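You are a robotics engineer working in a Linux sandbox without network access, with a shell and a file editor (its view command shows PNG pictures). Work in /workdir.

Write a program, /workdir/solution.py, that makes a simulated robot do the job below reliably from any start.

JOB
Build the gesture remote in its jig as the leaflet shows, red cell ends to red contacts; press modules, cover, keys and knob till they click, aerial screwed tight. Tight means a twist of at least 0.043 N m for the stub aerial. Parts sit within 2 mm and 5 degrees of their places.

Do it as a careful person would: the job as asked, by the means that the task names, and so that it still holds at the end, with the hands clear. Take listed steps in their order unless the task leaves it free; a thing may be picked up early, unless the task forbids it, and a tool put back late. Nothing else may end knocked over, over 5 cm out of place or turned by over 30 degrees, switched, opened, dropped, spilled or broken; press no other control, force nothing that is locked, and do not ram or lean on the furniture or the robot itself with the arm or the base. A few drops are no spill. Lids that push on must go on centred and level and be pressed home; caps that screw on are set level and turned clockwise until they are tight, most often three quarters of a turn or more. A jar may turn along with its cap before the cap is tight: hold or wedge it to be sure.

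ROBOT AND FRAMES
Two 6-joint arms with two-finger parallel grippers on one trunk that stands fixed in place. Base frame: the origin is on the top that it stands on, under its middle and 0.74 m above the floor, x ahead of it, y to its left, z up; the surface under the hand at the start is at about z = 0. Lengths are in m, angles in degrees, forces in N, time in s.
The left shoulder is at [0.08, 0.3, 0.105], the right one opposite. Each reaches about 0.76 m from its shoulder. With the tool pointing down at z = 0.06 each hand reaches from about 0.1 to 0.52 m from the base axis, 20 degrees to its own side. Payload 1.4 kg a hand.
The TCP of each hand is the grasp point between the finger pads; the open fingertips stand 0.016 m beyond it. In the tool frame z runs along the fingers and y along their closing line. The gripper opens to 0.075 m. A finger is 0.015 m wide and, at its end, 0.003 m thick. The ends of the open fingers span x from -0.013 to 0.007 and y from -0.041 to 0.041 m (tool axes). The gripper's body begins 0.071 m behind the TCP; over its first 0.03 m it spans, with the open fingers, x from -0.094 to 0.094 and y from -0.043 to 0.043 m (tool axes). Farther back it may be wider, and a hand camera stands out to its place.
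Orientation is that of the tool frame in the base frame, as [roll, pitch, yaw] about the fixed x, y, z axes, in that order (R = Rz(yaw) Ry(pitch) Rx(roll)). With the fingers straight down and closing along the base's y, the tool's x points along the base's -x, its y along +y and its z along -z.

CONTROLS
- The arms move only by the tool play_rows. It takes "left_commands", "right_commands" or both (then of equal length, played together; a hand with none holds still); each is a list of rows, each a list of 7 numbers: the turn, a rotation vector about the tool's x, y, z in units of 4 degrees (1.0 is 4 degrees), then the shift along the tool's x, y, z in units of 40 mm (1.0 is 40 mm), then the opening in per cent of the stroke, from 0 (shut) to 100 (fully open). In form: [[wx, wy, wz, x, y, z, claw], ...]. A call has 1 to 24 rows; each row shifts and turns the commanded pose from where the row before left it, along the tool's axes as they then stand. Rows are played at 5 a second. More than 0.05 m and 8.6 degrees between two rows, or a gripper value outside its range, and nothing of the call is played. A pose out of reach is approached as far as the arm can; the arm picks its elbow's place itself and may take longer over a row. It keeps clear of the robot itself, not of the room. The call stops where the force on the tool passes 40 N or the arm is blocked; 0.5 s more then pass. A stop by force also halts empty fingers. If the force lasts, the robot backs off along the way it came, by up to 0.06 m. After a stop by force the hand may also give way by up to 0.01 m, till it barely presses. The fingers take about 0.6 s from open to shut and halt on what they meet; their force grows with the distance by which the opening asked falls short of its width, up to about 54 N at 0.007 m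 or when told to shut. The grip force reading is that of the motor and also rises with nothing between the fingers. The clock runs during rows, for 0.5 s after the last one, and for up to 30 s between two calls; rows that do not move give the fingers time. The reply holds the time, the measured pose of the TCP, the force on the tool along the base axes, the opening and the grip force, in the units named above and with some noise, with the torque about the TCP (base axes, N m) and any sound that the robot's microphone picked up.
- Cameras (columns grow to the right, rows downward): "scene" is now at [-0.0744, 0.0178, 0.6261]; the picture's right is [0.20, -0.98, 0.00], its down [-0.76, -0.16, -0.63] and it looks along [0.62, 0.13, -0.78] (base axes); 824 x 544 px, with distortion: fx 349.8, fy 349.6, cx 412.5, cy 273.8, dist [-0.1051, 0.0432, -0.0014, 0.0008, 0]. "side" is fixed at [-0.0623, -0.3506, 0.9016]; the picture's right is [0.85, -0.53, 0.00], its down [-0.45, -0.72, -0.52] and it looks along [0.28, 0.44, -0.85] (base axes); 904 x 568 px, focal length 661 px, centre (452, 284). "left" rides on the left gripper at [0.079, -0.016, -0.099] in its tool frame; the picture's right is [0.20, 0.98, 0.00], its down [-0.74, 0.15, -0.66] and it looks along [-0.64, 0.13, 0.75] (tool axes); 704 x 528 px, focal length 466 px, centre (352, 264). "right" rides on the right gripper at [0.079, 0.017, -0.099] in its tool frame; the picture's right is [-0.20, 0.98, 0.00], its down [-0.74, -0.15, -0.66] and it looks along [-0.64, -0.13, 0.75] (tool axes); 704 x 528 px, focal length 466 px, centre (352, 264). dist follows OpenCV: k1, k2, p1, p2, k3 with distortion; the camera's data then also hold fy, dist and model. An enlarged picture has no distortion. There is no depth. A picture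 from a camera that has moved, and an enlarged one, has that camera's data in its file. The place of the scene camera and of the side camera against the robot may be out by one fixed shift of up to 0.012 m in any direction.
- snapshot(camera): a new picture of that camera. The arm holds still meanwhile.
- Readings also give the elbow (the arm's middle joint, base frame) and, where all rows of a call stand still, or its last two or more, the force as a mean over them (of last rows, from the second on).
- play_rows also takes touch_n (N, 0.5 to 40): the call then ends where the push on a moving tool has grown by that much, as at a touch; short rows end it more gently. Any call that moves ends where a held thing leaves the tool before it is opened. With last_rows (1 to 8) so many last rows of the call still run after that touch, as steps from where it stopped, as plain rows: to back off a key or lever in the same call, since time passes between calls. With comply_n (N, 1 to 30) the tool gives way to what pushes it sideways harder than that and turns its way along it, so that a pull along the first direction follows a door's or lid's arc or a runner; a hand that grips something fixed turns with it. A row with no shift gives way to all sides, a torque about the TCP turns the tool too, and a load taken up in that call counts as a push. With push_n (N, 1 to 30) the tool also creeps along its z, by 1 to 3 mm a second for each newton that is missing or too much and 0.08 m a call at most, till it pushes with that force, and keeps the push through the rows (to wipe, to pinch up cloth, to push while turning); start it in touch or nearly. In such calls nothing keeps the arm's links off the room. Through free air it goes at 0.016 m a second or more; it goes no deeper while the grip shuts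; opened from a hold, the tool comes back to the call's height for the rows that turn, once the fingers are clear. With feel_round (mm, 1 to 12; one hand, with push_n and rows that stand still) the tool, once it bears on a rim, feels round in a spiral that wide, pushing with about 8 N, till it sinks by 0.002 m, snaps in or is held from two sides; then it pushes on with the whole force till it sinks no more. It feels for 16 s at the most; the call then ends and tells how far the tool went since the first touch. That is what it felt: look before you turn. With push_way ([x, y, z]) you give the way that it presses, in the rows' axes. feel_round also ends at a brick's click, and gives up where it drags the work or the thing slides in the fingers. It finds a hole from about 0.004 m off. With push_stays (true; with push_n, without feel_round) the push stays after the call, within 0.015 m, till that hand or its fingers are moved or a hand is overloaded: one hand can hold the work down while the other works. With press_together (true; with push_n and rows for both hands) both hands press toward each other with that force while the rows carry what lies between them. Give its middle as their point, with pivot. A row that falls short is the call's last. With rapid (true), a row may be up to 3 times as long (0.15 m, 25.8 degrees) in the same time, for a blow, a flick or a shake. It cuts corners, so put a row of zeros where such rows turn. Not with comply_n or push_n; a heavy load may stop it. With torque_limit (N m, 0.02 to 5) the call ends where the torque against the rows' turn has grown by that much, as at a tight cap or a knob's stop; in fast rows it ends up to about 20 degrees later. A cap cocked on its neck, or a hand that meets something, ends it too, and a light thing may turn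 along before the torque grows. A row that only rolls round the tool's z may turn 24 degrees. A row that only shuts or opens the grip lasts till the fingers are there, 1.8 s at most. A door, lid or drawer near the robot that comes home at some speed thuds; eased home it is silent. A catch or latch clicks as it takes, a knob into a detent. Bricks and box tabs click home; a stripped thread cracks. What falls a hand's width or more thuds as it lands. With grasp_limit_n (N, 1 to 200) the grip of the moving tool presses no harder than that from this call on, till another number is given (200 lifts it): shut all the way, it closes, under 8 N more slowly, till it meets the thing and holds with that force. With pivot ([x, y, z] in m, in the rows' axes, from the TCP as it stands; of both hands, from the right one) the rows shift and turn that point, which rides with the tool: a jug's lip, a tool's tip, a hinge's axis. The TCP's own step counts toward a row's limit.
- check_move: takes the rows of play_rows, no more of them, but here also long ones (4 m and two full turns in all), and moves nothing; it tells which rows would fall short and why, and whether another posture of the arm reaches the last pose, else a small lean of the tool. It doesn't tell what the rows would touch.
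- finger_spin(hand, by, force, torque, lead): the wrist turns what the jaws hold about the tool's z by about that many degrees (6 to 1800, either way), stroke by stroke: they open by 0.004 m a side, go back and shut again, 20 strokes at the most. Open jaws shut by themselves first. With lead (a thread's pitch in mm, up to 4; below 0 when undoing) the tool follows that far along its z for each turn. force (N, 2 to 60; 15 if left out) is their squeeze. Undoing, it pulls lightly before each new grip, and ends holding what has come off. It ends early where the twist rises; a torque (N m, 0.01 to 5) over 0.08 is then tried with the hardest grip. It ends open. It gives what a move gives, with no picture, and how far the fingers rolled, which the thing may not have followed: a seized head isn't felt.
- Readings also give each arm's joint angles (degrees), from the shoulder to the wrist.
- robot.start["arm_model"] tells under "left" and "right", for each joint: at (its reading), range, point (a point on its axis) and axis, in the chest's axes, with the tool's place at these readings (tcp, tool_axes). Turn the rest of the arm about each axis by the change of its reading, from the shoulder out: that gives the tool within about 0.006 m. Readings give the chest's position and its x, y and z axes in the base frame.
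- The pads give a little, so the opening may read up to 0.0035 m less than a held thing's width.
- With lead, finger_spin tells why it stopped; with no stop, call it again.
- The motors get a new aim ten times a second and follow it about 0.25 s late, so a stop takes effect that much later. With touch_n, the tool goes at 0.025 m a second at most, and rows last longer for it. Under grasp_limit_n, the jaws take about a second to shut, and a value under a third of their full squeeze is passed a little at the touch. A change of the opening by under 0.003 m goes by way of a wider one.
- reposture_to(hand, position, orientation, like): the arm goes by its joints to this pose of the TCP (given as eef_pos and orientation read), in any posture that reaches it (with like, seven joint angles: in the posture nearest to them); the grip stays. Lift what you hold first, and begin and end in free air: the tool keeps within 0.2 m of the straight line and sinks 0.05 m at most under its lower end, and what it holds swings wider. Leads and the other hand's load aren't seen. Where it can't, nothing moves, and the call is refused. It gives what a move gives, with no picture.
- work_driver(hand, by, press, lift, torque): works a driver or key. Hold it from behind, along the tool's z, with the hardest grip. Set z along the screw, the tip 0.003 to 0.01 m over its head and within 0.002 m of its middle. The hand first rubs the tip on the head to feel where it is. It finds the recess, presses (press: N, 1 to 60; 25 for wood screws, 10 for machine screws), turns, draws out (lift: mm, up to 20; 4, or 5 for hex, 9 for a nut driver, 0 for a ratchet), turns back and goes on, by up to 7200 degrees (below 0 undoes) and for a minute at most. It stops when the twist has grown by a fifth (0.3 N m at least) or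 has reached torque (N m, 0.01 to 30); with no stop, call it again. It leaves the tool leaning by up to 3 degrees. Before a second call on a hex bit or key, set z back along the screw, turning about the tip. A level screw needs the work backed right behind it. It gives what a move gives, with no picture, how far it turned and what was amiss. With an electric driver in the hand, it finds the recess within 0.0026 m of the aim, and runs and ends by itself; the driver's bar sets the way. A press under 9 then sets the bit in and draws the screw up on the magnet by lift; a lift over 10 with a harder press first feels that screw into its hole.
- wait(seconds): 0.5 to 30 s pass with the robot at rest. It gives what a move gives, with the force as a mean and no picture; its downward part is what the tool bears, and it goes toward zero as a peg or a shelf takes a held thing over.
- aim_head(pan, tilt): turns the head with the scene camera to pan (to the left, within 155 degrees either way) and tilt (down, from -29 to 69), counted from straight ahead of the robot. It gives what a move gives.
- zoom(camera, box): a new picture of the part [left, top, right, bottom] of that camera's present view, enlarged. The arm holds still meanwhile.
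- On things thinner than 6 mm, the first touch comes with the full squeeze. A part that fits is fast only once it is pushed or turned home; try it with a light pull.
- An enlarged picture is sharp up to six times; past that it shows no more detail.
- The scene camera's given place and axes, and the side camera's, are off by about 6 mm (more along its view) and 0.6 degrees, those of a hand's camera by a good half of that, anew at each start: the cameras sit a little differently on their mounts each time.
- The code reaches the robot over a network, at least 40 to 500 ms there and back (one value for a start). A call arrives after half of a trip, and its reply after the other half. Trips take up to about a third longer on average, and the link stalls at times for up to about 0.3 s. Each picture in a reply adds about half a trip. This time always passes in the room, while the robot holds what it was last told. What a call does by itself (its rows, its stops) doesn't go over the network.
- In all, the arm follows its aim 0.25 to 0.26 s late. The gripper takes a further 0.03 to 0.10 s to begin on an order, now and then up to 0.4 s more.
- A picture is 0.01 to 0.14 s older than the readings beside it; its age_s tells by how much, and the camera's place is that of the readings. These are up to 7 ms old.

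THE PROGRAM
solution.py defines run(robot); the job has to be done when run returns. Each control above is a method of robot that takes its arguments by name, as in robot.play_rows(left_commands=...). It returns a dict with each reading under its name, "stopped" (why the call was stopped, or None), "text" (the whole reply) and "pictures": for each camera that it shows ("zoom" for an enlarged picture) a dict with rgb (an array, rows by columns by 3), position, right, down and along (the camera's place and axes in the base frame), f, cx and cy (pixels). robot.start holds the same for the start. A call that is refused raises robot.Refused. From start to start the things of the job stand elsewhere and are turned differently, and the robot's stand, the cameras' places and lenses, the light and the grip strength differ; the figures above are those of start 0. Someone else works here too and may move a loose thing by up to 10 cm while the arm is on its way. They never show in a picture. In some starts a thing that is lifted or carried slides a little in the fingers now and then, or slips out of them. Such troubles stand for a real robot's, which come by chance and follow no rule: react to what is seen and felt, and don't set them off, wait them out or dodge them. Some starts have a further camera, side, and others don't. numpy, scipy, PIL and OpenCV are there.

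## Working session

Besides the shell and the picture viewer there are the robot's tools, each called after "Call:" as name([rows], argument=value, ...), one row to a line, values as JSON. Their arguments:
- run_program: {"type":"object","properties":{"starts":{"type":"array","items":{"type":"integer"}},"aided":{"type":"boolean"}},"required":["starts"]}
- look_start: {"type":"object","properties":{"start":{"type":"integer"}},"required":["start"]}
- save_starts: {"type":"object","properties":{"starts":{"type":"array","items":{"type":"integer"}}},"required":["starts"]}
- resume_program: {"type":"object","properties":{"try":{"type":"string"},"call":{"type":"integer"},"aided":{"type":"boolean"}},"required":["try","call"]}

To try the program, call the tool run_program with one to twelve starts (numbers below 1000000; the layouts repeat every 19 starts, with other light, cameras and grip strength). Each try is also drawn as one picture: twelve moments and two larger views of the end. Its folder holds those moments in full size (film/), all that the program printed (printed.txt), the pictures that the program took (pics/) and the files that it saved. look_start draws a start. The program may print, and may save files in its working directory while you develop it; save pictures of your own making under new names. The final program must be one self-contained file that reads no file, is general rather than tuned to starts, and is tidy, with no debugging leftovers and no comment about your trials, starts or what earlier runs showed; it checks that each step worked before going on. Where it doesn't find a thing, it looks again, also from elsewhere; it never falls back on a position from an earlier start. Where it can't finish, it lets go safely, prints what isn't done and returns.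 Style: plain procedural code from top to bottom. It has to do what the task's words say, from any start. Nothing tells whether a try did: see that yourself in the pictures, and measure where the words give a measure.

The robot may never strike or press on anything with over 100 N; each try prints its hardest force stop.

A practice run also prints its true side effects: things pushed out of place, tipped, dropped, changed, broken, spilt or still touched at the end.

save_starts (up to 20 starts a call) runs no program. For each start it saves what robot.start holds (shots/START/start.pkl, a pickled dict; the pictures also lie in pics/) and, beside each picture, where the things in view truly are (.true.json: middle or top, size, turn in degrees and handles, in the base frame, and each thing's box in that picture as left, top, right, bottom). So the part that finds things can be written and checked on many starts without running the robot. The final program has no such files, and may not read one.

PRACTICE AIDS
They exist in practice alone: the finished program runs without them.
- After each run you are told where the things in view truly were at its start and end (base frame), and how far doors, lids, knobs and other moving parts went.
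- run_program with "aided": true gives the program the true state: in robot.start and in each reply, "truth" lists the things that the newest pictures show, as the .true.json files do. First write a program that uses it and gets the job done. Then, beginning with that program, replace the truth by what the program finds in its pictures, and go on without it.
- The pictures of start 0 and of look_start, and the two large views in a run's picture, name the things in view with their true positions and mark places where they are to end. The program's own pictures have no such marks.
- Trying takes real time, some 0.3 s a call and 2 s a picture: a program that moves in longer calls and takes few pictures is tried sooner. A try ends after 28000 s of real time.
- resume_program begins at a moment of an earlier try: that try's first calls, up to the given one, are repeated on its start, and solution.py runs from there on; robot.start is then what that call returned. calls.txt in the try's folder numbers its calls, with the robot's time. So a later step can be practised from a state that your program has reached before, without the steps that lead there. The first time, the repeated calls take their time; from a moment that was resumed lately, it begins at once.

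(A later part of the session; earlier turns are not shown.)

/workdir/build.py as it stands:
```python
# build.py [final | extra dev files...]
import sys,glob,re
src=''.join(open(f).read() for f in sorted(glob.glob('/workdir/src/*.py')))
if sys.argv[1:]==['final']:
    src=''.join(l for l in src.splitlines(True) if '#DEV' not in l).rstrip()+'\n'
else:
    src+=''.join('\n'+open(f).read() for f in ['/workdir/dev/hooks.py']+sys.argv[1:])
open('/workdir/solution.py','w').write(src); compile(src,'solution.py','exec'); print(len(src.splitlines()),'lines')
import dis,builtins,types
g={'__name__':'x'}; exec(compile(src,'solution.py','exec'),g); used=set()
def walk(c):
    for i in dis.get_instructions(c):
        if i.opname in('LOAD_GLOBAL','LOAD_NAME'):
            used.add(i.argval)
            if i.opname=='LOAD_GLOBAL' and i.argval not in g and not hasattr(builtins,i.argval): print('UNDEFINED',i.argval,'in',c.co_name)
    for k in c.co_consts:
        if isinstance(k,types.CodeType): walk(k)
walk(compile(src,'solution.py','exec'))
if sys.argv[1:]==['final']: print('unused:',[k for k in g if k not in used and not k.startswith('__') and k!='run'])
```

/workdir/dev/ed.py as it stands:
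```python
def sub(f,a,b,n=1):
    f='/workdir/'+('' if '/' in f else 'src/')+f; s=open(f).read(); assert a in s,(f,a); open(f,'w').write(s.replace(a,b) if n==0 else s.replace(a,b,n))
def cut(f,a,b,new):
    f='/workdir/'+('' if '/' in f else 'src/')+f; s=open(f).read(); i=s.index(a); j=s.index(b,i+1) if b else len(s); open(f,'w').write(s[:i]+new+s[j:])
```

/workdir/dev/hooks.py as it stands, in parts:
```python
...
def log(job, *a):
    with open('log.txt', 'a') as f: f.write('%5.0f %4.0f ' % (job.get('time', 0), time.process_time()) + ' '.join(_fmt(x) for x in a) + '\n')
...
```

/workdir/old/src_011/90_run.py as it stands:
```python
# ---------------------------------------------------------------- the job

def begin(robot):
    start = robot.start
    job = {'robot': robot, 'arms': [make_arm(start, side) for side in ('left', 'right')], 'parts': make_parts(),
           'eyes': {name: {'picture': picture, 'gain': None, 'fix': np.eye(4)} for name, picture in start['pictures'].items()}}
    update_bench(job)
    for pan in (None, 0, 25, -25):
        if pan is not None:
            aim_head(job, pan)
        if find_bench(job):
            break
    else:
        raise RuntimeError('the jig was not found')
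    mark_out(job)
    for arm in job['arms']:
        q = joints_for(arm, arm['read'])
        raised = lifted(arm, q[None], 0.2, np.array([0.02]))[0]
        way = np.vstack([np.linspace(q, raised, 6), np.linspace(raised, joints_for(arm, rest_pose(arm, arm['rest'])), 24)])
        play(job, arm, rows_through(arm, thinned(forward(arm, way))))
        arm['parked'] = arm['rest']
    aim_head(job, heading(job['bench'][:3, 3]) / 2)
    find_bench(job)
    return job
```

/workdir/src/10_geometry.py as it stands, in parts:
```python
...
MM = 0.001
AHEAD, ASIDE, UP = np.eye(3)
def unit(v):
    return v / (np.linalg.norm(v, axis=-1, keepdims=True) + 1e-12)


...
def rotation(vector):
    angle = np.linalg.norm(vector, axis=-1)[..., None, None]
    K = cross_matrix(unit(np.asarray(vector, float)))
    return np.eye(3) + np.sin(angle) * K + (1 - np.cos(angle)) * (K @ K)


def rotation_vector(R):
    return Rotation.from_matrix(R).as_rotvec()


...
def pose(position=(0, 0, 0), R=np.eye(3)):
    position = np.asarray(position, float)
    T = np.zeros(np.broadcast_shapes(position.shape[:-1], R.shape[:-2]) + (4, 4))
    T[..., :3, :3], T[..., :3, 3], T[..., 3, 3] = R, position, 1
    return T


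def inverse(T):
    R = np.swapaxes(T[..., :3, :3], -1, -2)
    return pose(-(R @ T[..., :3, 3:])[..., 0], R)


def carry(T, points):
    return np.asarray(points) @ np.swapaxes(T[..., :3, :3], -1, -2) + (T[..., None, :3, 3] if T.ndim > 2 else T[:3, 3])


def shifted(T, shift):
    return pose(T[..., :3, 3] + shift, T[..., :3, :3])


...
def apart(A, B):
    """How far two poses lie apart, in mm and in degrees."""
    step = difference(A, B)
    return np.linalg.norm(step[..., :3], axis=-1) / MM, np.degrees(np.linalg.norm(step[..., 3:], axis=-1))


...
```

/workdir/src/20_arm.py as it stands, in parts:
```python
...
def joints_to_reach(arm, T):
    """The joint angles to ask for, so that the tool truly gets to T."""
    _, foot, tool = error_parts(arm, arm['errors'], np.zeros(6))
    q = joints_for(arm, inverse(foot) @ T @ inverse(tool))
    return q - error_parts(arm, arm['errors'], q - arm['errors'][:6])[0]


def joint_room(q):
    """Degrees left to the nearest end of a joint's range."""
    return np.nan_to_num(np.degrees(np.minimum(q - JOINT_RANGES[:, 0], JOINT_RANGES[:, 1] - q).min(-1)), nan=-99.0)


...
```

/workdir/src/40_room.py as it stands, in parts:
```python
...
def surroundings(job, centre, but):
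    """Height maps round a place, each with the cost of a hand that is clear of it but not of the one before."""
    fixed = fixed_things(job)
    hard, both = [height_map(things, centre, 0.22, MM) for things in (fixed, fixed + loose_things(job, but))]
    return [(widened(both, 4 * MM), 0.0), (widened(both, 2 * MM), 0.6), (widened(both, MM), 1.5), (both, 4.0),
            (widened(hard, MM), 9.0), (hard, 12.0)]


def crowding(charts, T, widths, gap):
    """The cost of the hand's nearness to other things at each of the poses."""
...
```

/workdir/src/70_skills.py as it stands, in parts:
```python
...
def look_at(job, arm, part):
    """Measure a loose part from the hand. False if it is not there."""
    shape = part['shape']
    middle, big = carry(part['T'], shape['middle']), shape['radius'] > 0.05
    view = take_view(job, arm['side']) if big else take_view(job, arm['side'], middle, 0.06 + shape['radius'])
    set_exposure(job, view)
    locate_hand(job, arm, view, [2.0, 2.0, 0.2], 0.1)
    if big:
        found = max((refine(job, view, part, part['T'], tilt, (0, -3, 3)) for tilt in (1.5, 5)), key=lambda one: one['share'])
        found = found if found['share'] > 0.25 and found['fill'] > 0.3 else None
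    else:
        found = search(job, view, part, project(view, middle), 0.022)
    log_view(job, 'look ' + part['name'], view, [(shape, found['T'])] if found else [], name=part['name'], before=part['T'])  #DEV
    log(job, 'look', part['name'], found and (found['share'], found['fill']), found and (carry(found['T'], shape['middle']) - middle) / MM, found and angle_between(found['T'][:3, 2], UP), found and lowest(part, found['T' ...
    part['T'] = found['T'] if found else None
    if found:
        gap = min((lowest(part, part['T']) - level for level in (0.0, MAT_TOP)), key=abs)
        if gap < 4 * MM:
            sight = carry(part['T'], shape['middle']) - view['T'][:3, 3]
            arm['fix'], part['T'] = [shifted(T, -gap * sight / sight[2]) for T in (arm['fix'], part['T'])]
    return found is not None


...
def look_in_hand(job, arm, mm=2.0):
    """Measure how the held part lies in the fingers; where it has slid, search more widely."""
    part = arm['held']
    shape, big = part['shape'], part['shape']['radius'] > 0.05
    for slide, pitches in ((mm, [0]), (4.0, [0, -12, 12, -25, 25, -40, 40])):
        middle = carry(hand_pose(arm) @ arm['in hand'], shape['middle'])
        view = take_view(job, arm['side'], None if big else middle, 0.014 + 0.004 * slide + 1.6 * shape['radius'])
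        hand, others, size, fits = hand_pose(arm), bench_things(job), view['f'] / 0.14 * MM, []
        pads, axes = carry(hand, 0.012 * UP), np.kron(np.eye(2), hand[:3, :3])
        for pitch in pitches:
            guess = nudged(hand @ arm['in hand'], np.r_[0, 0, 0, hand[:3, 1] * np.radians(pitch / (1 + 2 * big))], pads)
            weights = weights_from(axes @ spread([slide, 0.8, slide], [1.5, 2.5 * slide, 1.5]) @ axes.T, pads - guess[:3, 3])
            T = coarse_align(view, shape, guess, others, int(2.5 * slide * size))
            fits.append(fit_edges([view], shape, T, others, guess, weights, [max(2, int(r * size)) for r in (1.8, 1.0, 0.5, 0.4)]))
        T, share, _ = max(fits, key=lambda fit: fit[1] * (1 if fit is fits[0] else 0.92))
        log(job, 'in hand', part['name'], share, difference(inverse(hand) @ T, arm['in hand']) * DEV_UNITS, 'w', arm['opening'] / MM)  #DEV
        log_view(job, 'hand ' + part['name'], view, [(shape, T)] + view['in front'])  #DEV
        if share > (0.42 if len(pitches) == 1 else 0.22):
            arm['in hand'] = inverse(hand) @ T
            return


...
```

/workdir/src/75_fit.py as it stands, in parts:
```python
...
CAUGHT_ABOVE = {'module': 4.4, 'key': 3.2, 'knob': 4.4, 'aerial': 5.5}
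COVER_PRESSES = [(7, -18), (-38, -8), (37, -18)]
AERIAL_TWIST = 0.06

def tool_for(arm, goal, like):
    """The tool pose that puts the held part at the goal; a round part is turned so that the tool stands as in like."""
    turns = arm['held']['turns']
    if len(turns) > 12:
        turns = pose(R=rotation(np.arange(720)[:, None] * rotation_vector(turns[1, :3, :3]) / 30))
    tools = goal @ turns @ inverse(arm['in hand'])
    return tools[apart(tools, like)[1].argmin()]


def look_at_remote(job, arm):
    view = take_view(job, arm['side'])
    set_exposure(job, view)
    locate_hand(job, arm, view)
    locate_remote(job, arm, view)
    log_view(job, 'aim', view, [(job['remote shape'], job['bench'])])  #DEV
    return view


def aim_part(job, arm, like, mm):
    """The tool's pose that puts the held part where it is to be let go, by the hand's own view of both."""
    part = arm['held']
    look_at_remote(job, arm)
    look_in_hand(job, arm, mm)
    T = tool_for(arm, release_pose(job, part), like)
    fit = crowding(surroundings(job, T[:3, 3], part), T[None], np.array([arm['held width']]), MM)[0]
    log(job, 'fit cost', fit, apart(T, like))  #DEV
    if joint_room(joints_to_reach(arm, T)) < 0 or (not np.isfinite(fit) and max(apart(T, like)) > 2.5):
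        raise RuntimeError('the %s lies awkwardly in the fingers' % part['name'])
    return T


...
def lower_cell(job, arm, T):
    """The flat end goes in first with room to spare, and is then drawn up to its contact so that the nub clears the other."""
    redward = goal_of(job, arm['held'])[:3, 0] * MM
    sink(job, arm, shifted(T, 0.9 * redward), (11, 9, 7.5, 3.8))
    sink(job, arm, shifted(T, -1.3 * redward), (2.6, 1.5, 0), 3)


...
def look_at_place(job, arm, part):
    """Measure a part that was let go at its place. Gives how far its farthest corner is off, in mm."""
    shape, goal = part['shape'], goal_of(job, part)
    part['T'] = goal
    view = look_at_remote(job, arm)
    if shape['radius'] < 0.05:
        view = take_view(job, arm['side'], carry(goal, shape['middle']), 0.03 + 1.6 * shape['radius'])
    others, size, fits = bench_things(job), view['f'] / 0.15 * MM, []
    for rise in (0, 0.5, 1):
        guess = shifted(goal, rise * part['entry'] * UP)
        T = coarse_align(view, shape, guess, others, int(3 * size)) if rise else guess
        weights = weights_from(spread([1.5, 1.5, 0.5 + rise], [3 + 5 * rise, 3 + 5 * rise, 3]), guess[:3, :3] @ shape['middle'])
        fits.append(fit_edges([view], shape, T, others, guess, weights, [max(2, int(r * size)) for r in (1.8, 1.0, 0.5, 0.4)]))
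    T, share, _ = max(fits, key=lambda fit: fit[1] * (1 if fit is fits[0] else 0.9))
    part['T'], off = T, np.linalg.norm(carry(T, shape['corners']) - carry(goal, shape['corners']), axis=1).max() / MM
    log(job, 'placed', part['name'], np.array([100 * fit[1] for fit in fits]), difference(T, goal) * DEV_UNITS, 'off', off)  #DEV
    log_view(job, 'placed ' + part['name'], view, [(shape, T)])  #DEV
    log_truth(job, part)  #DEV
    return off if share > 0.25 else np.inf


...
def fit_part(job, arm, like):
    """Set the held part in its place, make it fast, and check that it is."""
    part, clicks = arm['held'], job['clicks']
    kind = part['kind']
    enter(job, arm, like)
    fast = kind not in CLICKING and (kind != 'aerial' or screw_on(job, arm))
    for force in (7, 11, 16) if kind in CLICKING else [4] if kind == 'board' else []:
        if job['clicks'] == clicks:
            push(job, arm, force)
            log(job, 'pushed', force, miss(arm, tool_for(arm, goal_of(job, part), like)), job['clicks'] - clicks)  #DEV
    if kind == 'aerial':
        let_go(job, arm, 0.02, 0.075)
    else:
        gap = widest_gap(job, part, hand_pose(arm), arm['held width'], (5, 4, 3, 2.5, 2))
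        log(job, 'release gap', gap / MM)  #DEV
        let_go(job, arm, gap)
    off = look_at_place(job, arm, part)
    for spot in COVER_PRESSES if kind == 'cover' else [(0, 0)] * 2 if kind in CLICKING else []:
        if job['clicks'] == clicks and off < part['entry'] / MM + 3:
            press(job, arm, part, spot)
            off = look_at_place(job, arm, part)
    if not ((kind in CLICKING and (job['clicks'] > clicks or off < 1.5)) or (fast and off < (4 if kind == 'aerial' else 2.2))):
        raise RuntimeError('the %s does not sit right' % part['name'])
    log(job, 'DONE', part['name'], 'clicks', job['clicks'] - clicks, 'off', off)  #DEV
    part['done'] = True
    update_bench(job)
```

```bash
cd /workdir; python - <<'E'
import sys; sys.path.insert(0,'/workdir/dev')
from ed import *
f='70_skills.py'
sub(f,"""            sight = carry(part['T'], shape['middle']) - view['T'][:3, 3]
            arm['fix'], part['T'] = [shifted(T, -gap * sight / sight[2]) for T in (arm['fix'], part['T'])]
""","""            sight = carry(part['T'], shape['middle']) - view['T'][:3, 3]
            part['T'], arm['fix'] = shifted(part['T'], -gap * sight / sight[2]), shifted(arm['fix'], -0.7 * gap * sight / sight[2])
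""")
sub(f,'''    """Measure a loose part from the hand. False if it is not there."""''','''    """Measure a loose part from the hand; that it lies on mat or table also tells the hand's height. False if it is not there."""''')
sub(f,"""        if share > (0.42 if len(pitches) == 1 else 0.22):
            arm['in hand'] = inverse(hand) @ T
            return
""","""        if share > (0.33 if len(pitches) == 1 else 0.22):
            moved, sight = carry(T, shape['middle']) - carry(hand @ arm['in hand'], shape['middle']), unit(middle - view['T'][:3, 3])
            doubt = 0.5 * (not big and np.linalg.norm(np.cross(moved, sight)) < 2.5 * MM)
            arm['in hand'] = inverse(hand) @ shifted(T, -doubt * (moved @ sight) * sight)
            return
""")
sub(f,'''    """Measure how the held part lies in the fingers; where it has slid, search more widely."""''','''    """Measure how the held part lies in the fingers; where it has slid, search more widely.

    The distance of a small part shows only roughly in its size, so what the grip told of it still counts.
    """''')
f='75_fit.py'
cut(f,"    fit = crowding(","    return T\n","""    mm, degrees = apart(T, like)
    log(job, 'aimed', mm, degrees)  #DEV
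    crowded = (mm > 5 or degrees > 10) and np.isinf(
        crowding(surroundings(job, T[:3, 3], part), shifted(T, 2 * MM * UP)[None], np.array([arm['held width']]), MM)[0])
    if crowded or joint_room(joints_to_reach(arm, T)) < 0:
        raise RuntimeError('the %s lies awkwardly in the fingers' % part['name'])
""")
sub(f,"shifted(T, 0.9 * redward), (11, 9, 7.5, 3.8)","shifted(T, 1.8 * redward), (11, 9, 7.5, 3.8)")
sub(f,"shifted(T, -1.3 * redward), (2.6, 1.5, 0)","shifted(T, -1.1 * redward), (2.8, 1.5, 0)")
sub(f,"Gives how far its farthest corner is off, in mm.","Gives how far it is off in the picture, in mm at its worst corner.")
sub(f,"""    part['T'], off = T, np.linalg.norm(carry(T, shape['corners']) - carry(goal, shape['corners']), axis=1).max() / MM
""","""    part['T'], alike = T, T @ fine_turns(part)
    moved = carry(alike[apart(alike, goal)[1].argmin()], shape['corners']) - carry(goal, shape['corners'])
    off = np.linalg.norm(np.cross(moved, unit(goal[:3, 3] - view['T'][:3, 3])), axis=1).max() / MM
""")
cut(f,"def tool_for","def look_at_remote",'''def fine_turns(part):
    """The turns that leave a part the same; those of a round one in half degrees."""
    turns = part['turns']
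    return turns if len(turns) < 12 else pose(R=rotation(np.arange(720)[:, None] * rotation_vector(turns[1, :3, :3]) / 30))


def tool_for(arm, goal, like):
    """The tool pose that puts the held part at the goal, turned so that the tool stands most as in like."""
    tools = goal @ fine_turns(arm['held']) @ inverse(arm['in hand'])
    return tools[apart(tools, like)[1].argmin()]


''')
sub(f,"(fast and off < (4 if kind == 'aerial' else 2.2))","(fast and off < SEATED_WITHIN[kind])")
sub(f,"COVER_PRESSES =","SEATED_WITHIN = {'cell': 3.0, 'board': 2.2, 'aerial': 5.0}\nCOVER_PRESSES =")
E
python build.py
```

```text
2202 lines
```

Call:
run_program(starts=[27,37,20], aided=true)

```text
start 27: the program ran to its end; ended at 338 s after 234 calls; force stops 0; side effects: none; picture: runs/015_start27/film.png
truly, at the start (base frame, m): red-tipped cell middle [0.241, 0.341, 0.025], turned 178.0 degrees; red-tipped cell middle [0.161, -0.096, 0.007], turned 165.0 degrees; red-tipped cell middle [0.376, -0.134, 0.025], turned -70.0 degrees; main board middle [0.44, 0.225, 0.043], turned -90.0 degrees; tilt module middle [0.505, 0.08, 0.024], turned -69.0 degrees; screen module middle [0.438, -0.036, 0.025], turned 97.0 degrees; radio module middle [0.204, -0.368, 0.007], turned 111.0 degrees; buzzer middle [0.358, 0.329, 0.025], turned 82.0 degrees; remote cover middle [0.402, -0.342, 0.034], turned 131.0 degrees; blue key cap middle [0.242, -0.034, 0.024], turned 19.0 degrees; purple key cap middle [0.224, -0.173, 0.024], turned -25.0 degrees; yellow key cap middle [0.487, -0.218, 0.024], turned 105.0 degrees; green key cap middle [0.285, -0.343, 0.006], turned 148.0 degrees; red key cap middle [0.485, -0.142, 0.024], turned 123.0 degrees; white key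 cap middle [0.176, -0.06, 0.006], turned -168.0 degrees; speed knob middle [0.369, 0.294, 0.026], turned -81.0 degrees
truly, at the end (base frame, m): red-tipped cell middle [0.35, 0.01, 0.028], turned 90.0 degrees; red-tipped cell middle [0.323, 0.011, 0.028], turned -90.0 degrees; red-tipped cell middle [0.379, 0.01, 0.028], turned -90.0 degrees; main board middle [0.44, 0.225, 0.043], turned -90.0 degrees; tilt module middle [0.505, 0.08, 0.024], turned -68.0 degrees; screen module middle [0.438, -0.036, 0.025], turned 97.0 degrees; radio module middle [0.204, -0.368, 0.007], turned 111.0 degrees; buzzer middle [0.358, 0.329, 0.025], turned 82.0 degrees; remote cover middle [0.402, -0.342, 0.034], turned 131.0 degrees; blue key cap middle [0.242, -0.034, 0.024], turned 19.0 degrees; purple key cap middle [0.224, -0.173, 0.024], turned -25.0 degrees; yellow key cap middle [0.487, -0.218, 0.024], turned 105.0 degrees; green key cap middle [0.285, -0.343, 0.006], turned 148.0 degrees; red key cap middle [0.485, -0.142, 0.024], turned 123.0 degrees; white key cap middle [0.176, -0.06, 0.006], turned -168.0 degrees; speed knob middle [0.369, 0.294, 0.026], turned -81.0 degrees
Trying again: the right hand was stopped.
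Trying again: no way to grip the cell.
Trying again: no way to grip the cell.
Trying again: the cell does not sit right.
Trying again: the cell does not sit right.
Trying again: no way to grip the cell.
Trying again: no way to grip the cell.
Trying again: no way to grip the cell.
Trying again: no way to grip the cell.
Trying again: no way to grip the cell.
Trying again: no way to grip the cell.
Stopped: gave up on the cell.
Not fitted: cell, board, screen module, tilt module, radio module, buzzer, cover, blue key, purple key, yellow key, green key, red key, white key, knob, aerial.

start 37: the program ran to its end; ended at 402 s after 266 calls; force stops 0; side effects: none; picture: runs/015_start37/film.png
truly, at the start (base frame, m): red-tipped cell middle [0.166, 0.062, 0.007], turned -166.0 degrees; red-tipped cell middle [0.484, 0.065, 0.025], turned -91.0 degrees; red-tipped cell middle [0.225, 0.36, 0.025], turned -74.0 degrees; main board middle [0.44, 0.275, 0.043], turned -90.0 degrees; tilt module middle [0.231, 0.123, 0.024], turned -28.0 degrees; screen module middle [0.173, -0.124, 0.007], turned 154.0 degrees; radio module middle [0.245, -0.251, 0.025], turned 117.0 degrees; buzzer middle [0.458, -0.016, 0.025], turned -48.0 degrees; remote cover middle [0.426, -0.212, 0.036], turned -120.0 degrees; blue key cap middle [0.285, -0.046, 0.024], turned -180.0 degrees; purple key cap middle [0.302, -0.338, 0.006], turned 151.0 degrees; yellow key cap middle [0.367, -0.064, 0.024], turned -12.0 degrees; green key cap middle [0.191, -0.17, 0.008], turned -111.0 degrees; red key cap middle [0.268, -0.33, 0.006], turned -167.0 degrees; white key cap middle [0.161, 0.101, 0.006], turned 150.0 degrees; speed knob middle [0.325, 0.376, 0.026], turned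 -90.0 degrees
truly, at the end (base frame, m): red-tipped cell middle [0.321, 0.061, 0.042], turned -103.0 degrees; red-tipped cell middle [0.321, 0.061, 0.028], turned -90.0 degrees; red-tipped cell middle [0.378, 0.06, 0.028], turned -90.0 degrees; main board middle [0.44, 0.275, 0.043], turned -90.0 degrees; tilt module middle [0.231, 0.123, 0.024], turned -29.0 degrees; screen module middle [0.173, -0.124, 0.007], turned 154.0 degrees; radio module middle [0.245, -0.251, 0.025], turned 117.0 degrees; buzzer middle [0.458, -0.016, 0.025], turned -48.0 degrees; remote cover middle [0.426, -0.212, 0.036], turned -120.0 degrees; blue key cap middle [0.285, -0.046, 0.024], turned -180.0 degrees; purple key cap middle [0.302, -0.338, 0.006], turned 151.0 degrees; yellow key cap middle [0.367, -0.064, 0.024], turned -12.0 degrees; green key cap middle [0.191, -0.17, 0.008], turned -111.0 degrees; red key cap middle [0.268, -0.33, 0.006], turned -167.0 degrees; white key cap middle [0.161, 0.101, 0.006], turned 150.0 degrees; speed knob middle [0.325, 0.376, 0.026], turned -91.0 degrees
Trying again: the cell does not sit right.
Trying again: no way to grip the cell.
Trying again: no way to grip the cell.
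Trying again: the left hand was stopped.
Trying again: no way to grip the cell.
Trying again: no way to grip the cell.
Trying again: no way to grip the cell.
Trying again: no way to grip the cell.
Trying again: no way to grip the cell.
Trying again: no way to grip the cell.
Stopped: gave up on the cell.
Not fitted: cell, board, screen module, tilt module, radio module, buzzer, cover, blue key, purple key, yellow key, green key, red key, white key, knob, aerial.

start 20: the program ran to its end; ended at 357 s after 217 calls; force stops 0; side effects: none; picture: runs/015_start20/film.png
truly, at the start (base frame, m): red-tipped cell middle [0.26, 0.418, 0.017], turned 109.0 degrees; red-tipped cell middle [0.154, -0.087, 0.007], turned -113.0 degrees; red-tipped cell middle [0.318, 0.38, 0.025], turned 87.0 degrees; main board middle [0.44, 0.275, 0.043], turned -90.0 degrees; tilt module middle [0.383, -0.279, 0.024], turned 122.0 degrees; screen module middle [0.349, -0.213, 0.025], turned 124.0 degrees; radio module middle [0.479, 0.004, 0.025], turned -172.0 degrees; buzzer middle [0.229, 0.323, 0.025], turned -4.0 degrees; remote cover middle [0.44, -0.155, 0.036], turned -90.0 degrees; blue key cap middle [0.175, -0.184, 0.006], turned -20.0 degrees; purple key cap middle [0.345, -0.11, 0.024], turned 95.0 degrees; yellow key cap middle [0.174, -0.083, 0.008], turned 174.0 degrees; green key cap middle [0.311, -0.126, 0.024], turned -85.0 degrees; red key cap middle [0.215, -0.314, 0.006], turned 6.0 degrees; white key cap middle [0.163, -0.261, 0.006], turned 83.0 degrees; speed knob middle [0.338, 0.222, 0.026], turned -70.0 degrees
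truly, at the end (base frame, m): red-tipped cell middle [0.322, 0.06, 0.028], turned -90.0 degrees; red-tipped cell middle [0.379, 0.06, 0.028], turned -90.0 degrees; red-tipped cell middle [0.3, 0.381, 0.025], turned 87.0 degrees; main board middle [0.44, 0.275, 0.043], turned -90.0 degrees; tilt module middle [0.383, -0.279, 0.024], turned 122.0 degrees; screen module middle [0.349, -0.213, 0.025], turned 124.0 degrees; radio module middle [0.479, 0.004, 0.025], turned -172.0 degrees; buzzer middle [0.229, 0.323, 0.025], turned -4.0 degrees; remote cover middle [0.44, -0.155, 0.036], turned -90.0 degrees; blue key cap middle [0.175, -0.184, 0.006], turned -20.0 degrees; purple key cap middle [0.345, -0.11, 0.024], turned 95.0 degrees; yellow key cap middle [0.174, -0.083, 0.008], turned 174.0 degrees; green key cap middle [0.311, -0.126, 0.024], turned -85.0 degrees; red key cap middle [0.215, -0.314, 0.006], turned 6.0 degrees; white key cap middle [0.163, -0.261, 0.006], turned 83.0 degrees; speed knob middle [0.338, 0.222, 0.026], turned -70.0 degrees
Trying again: the cell does not sit right.
Trying again: no way to grip the cell.
Trying again: no way to grip the cell.
Trying again: the left hand was stopped.
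Trying again: no way to grip the cell.
Trying again: no way to grip the cell.
Trying again: no way to grip the cell.
Trying again: no way to grip the cell.
Trying again: no way to grip the cell.
Trying again: no way to grip the cell.
Trying again: no way to grip the cell.
Trying again: no way to grip the cell.
Trying again: no way to grip the cell.
Trying again: no way to grip the cell.
Trying again: no way to grip the cell.
Trying again: no way to grip the cell.
Trying again: no way to grip the cell.
Stopped: gave up on the cell.
Not fitted: cell, cell, board, screen module, tilt module, radio module, buzzer, cover, blue key, purple key, yellow key, green key, red key, white key, knob, aerial.
```

```bash
cd /workdir; ls; wc -l src/*.py
```

```text
build.py
dev
lg
old
pics
runs
shots
solution.py
src
start0
    13 src/00_head.py
   168 src/10_geometry.py
    83 src/15_things.py
    87 src/17_parts.py
   119 src/20_arm.py
    50 src/25_colours.py
   210 src/30_edges.py
   154 src/40_room.py
   177 src/45_motion.py
   202 src/50_views.py
   310 src/55_find.py
   151 src/60_plan.py
   135 src/70_skills.py
   174 src/75_fit.py
    92 src/90_run.py
  2125 total
```

```bash
cd /workdir; cat src/75_fit.py src/90_run.py
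```

```text
# ---------------------------------------------------------------- fitting parts, and checking them

CLICKING = ('module', 'cover', 'key', 'knob')
AIM_OFFSETS = np.array([(0, 0, 0), (0, 0, 0), (0.9, 0, 0), (-0.9, 0, 0), (0, 0.9, 0), (0, -0.9, 0)]) * MM
CAUGHT_ABOVE = {'module': 4.4, 'key': 3.2, 'knob': 4.4, 'aerial': 5.5}
SEATED_WITHIN = {'cell': 3.0, 'board': 2.2, 'aerial': 5.0}
COVER_PRESSES = [(7, -18), (-38, -8), (37, -18)]
AERIAL_TWIST = 0.06


def fine_turns(part):
    """The turns that leave a part the same; those of a round one in half degrees."""
    turns = part['turns']
    return turns if len(turns) < 12 else pose(R=rotation(np.arange(720)[:, None] * rotation_vector(turns[1, :3, :3]) / 30))


def tool_for(arm, goal, like):
    """The tool pose that puts the held part at the goal, turned so that the tool stands most as in like."""
    tools = goal @ fine_turns(arm['held']) @ inverse(arm['in hand'])
    return tools[apart(tools, like)[1].argmin()]


def look_at_remote(job, arm):
    view = take_view(job, arm['side'])
    set_exposure(job, view)
    locate_hand(job, arm, view)
    locate_remote(job, arm, view)
    log_view(job, 'aim', view, [(job['remote shape'], job['bench'])])  #DEV
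    return view


def aim_part(job, arm, like, mm):
    """The tool's pose that puts the held part where it is to be let go, by the hand's own view of both."""
    part = arm['held']
    look_at_remote(job, arm)
    look_in_hand(job, arm, mm)
    T = tool_for(arm, release_pose(job, part), like)
    mm, degrees = apart(T, like)
    log(job, 'aimed', mm, degrees)  #DEV
    crowded = (mm > 5 or degrees > 10) and np.isinf(
        crowding(surroundings(job, T[:3, 3], part), shifted(T, 2 * MM * UP)[None], np.array([arm['held width']]), MM)[0])
    if crowded or joint_room(joints_to_reach(arm, T)) < 0:
        raise RuntimeError('the %s lies awkwardly in the fingers' % part['name'])
    return T


def push(job, arm, force):
    down = hand_pose(arm)[:3, :3].T @ -UP
    play(job, arm, [], 8, push_n=force, push_way=[float(x) for x in down])


def lower_cell(job, arm, T):
    """The flat end goes in first with room to spare, and is then drawn up to its contact so that the nub clears the other."""
    redward = goal_of(job, arm['held'])[:3, 0] * MM
    sink(job, arm, shifted(T, 1.8 * redward), (11, 9, 7.5, 3.8))
    sink(job, arm, shifted(T, -1.1 * redward), (2.8, 1.5, 0), 3)


def enter(job, arm, like):
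    """Lower the held part into its place; where it catches on the rim, draw back and aim anew."""
    part = arm['held']
    kind, entry = part['kind'], (part['entry'] - CELL_DROP * (part['kind'] == 'cell')) / MM
    square, clear = 0.2 if part['shape']['radius'] > 0.05 else 0.5, 38 if kind == 'cover' else entry + 12
    travel(job, arm, above(arm, like, (clear + 5) * MM))
    checkpoint(job, 'over ' + part['name'], like)  #DEV
    for offset in AIM_OFFSETS:
        T = aim_part(job, arm, like, 2.0)
        settle(job, arm, above(arm, T, (clear + 3) * MM), 1.5, 2)
        sink(job, arm, T, (clear, clear - 3, 24, 17, entry + 6), square)
        T = aim_part(job, arm, like, 0.8)
        if np.linalg.norm(miss(arm, T)[:2]) > 4:
            lift(job, arm, (clear - entry) * MM)
            continue
        if kind == 'cell':
            lower_cell(job, arm, T)
        else:
            T = shifted(T, turn(UP, heading(T[:3, 0])) @ offset)
            sink(job, arm, T, entry + np.array([4, 2.7, 1.6]), square)
            for rise in (0.9, 0.2):
                if np.linalg.norm(miss(arm, T)[:2]) > 0.5:
                    sink(job, arm, T, [entry + rise], square)
            log(job, 'over', part['name'], miss(arm, T), offset / MM)  #DEV
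            glide(job, arm, shifted(hand_pose(arm), -(miss(arm, T)[2] + 0.5) * MM * UP), 3, 0.003)
        log(job, 'lowered', part['name'], miss(arm, T))  #DEV
        log_truth(job, part, arm)  #DEV
        if miss(arm, T)[2] < CAUGHT_ABOVE.get(kind, np.inf):
            return
        lift(job, arm, (clear + 3 - miss(arm, T)[2]) * MM)
    raise RuntimeError('the %s did not go in' % part['name'])


def look_at_place(job, arm, part):
    """Measure a part that was let go at its place. Gives how far it is off in the picture, in mm at its worst corner."""
    shape, goal = part['shape'], goal_of(job, part)
    part['T'] = goal
    view = look_at_remote(job, arm)
    if shape['radius'] < 0.05:
        view = take_view(job, arm['side'], carry(goal, shape['middle']), 0.03 + 1.6 * shape['radius'])
    others, size, fits = bench_things(job), view['f'] / 0.15 * MM, []
    for rise in (0, 0.5, 1):
        guess = shifted(goal, rise * part['entry'] * UP)
        T = coarse_align(view, shape, guess, others, int(3 * size)) if rise else guess
        weights = weights_from(spread([1.5, 1.5, 0.5 + rise], [3 + 5 * rise, 3 + 5 * rise, 3]), guess[:3, :3] @ shape['middle'])
        fits.append(fit_edges([view], shape, T, others, guess, weights, [max(2, int(r * size)) for r in (1.8, 1.0, 0.5, 0.4)]))
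    T, share, _ = max(fits, key=lambda fit: fit[1] * (1 if fit is fits[0] else 0.9))
    part['T'], alike = T, T @ fine_turns(part)
    moved = carry(alike[apart(alike, goal)[1].argmin()], shape['corners']) - carry(goal, shape['corners'])
    off = np.linalg.norm(np.cross(moved, unit(goal[:3, 3] - view['T'][:3, 3])), axis=1).max() / MM
    log(job, 'placed', part['name'], np.array([100 * fit[1] for fit in fits]), difference(T, goal) * DEV_UNITS, 'off', off)  #DEV
    log_view(job, 'placed ' + part['name'], view, [(shape, T)])  #DEV
    log_truth(job, part)  #DEV
    return off if share > 0.25 else np.inf


def press(job, arm, part, spot):
    """Press on a part's top with the shut fingertips, till it clicks."""
    top = COVER_HEIGHT * MM if part['kind'] == 'cover' else part['shape']['high'][2]
    point, R = carry(goal_of(job, part), np.r_[np.array(spot) * MM, top]), hand_pose(arm)[:3, :3]
    T, clicks = pose(point - R @ [1.5 * MM, 0, FINGERTIP], R), job['clicks']
    arm['claw'] = 0.0
    play(job, arm, [], 3)
    settle(job, arm, above(arm, T, 0.022), 1.5, 2)
    sink(job, arm, T, (17, 13, 9, 5), 1.0)
    glide(job, arm, shifted(hand_pose(arm), -miss(arm, T)[2] * MM * UP), 1, 0.003)
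    for force in (10, 18, 26):
        if job['clicks'] == clicks:
            push(job, arm, force)
            log(job, 'pressed', force, miss(arm, T), job['clicks'] - clicks)  #DEV
    set_opening(arm, 0.004)
    lift(job, arm, 0.02)
    set_opening(arm, 0.04)
    lift(job, arm, 0.012)


def screw_on(job, arm):
    """Turn the aerial clockwise till it is tight. False if it never gets so."""
    push(job, arm, 4)
    checkpoint(job, 'set aerial')  #DEV
    for _ in range(2):
        reply = note_reply(job, job['robot'].finger_spin(hand=arm['side'], by=1440, force=15, torque=AERIAL_TWIST, lead=0.8))
        log(job, 'spin', reply['stopped'], reply['text'][reply['text'].find('right_elbow'):], reply[arm['side'] + '_torque'], arm['opening'])  #DEV
        if 'twist' in reply['text']:
            return True
    return False


def fit_part(job, arm, like):
    """Set the held part in its place, make it fast, and check that it is."""
    part, clicks = arm['held'], job['clicks']
    kind = part['kind']
    enter(job, arm, like)
    fast = kind not in CLICKING and (kind != 'aerial' or screw_on(job, arm))
    for force in (7, 11, 16) if kind in CLICKING else [4] if kind == 'board' else []:
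        if job['clicks'] == clicks:
            push(job, arm, force)
            log(job, 'pushed', force, miss(arm, tool_for(arm, goal_of(job, part), like)), job['clicks'] - clicks)  #DEV
    if kind == 'aerial':
        let_go(job, arm, 0.02, 0.075)
    else:
        gap = widest_gap(job, part, hand_pose(arm), arm['held width'], (5, 4, 3, 2.5, 2))
        log(job, 'release gap', gap / MM)  #DEV
        let_go(job, arm, gap)
    off = look_at_place(job, arm, part)
    for spot in COVER_PRESSES if kind == 'cover' else [(0, 0)] * 2 if kind in CLICKING else []:
        if job['clicks'] == clicks and off < part['entry'] / MM + 3:
            press(job, arm, part, spot)
            off = look_at_place(job, arm, part)
    if not ((kind in CLICKING and (job['clicks'] > clicks or off < 1.5)) or (fast and off < SEATED_WITHIN[kind])):
        raise RuntimeError('the %s does not sit right' % part['name'])
    log(job, 'DONE', part['name'], 'clicks', job['clicks'] - clicks, 'off', off)  #DEV
    part['done'] = True
    update_bench(job)


# ---------------------------------------------------------------- the job

MOST_TRIES = 9


def make_job(robot):
    start = robot.start
    job = {'robot': robot, 'arms': [make_arm(start, side) for side in ('left', 'right')], 'parts': make_parts(), 'clicks': 0,
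           'eyes': {name: {'picture': picture, 'gain': None, 'fix': np.eye(4)} for name, picture in start['pictures'].items()}}
    update_bench(job)
    return job


def get_ready(job):
    """Find the jig, swing the arms aside, find the parts and calibrate the arms."""
    for pan in (None, 0, 25, -25):
        if pan is not None:
            aim_head(job, pan)
        if find_bench(job):
            break
    else:
        raise RuntimeError('the jig was not found')
    mark_out(job)
    for arm in job['arms']:
        q = joints_for(arm, arm['read'])
        raised = lifted(arm, q[None], 0.2, np.array([0.02]))[0]
        way = np.vstack([np.linspace(q, raised, 6), np.linspace(raised, joints_for(arm, rest_pose(arm, arm['rest'])), 24)])
        play(job, arm, rows_through(arm, thinned(forward(arm, way))))
        arm['parked'] = arm['rest']
    aim_head(job, heading(job['bench'][:3, 3]) / 2)
    find_bench(job)
    survey(job, job['parts'])
    for arm in job['arms']:
        calibrate_arm(job, arm)
    checkpoint(job, 'calibrated')  #DEV


def handle(job, part):
    """Take a part once: to its place, or to where it can be gripped better."""
    put_back(job)
    if part['T'] is None:
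        seek(job, part)
    plan = pick_up(job, part)
    tool = plan['to'] @ part['grips'][plan['grip']]
    if plan['home']:
        fit_part(job, plan['arm'], tool)
    else:
        set_down(job, plan['arm'], tool, lowest(part, plan['to']))


def build(job):
    """Work through the leaflet's steps; one that cannot be finished ends the work."""
    for kind in ('cell', 'board', 'module', 'cover', 'key', 'knob', 'aerial'):
        while left := [part for part in job['parts'] if part['kind'] == kind and not part['done']]:
            part = min(left, key=lambda part: part['tries'] // 3)
            if part['tries'] >= MOST_TRIES:
                raise RuntimeError('gave up on the %s' % part['name'])
            part['tries'] += 1
            try:
                handle(job, part)
            except (RuntimeError, ValueError, job['robot'].Refused) as trouble:
                print('Trying again: %s.' % trouble)
                log_trouble(job, trouble)  #DEV
            checkpoint(job, 'after ' + part['name'])  #DEV


def clear_away(job):
    """Leave both hands empty and clear of the work."""
    for _ in range(3):
        try:
            put_back(job)
            for arm in job['arms']:
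                if 'rest' in arm:
                    park(job, arm)
            return
        except (RuntimeError, ValueError, job['robot'].Refused) as trouble:
            print('While clearing away: %s.' % trouble)


def run(robot):
    robot = Counting(robot)  #DEV
    job = make_job(robot)
    try:
        get_ready(job)
        build(job)
    except (RuntimeError, ValueError, robot.Refused) as trouble:
        print('Stopped: %s.' % trouble)
        log_trouble(job, trouble)  #DEV
    clear_away(job)
    left = [part['name'] for part in job['parts'] if not part['done']]
    print('Not fitted: %s.' % ', '.join(left) if left else 'The remote is built.')
    log_end(job)  #DEV
```

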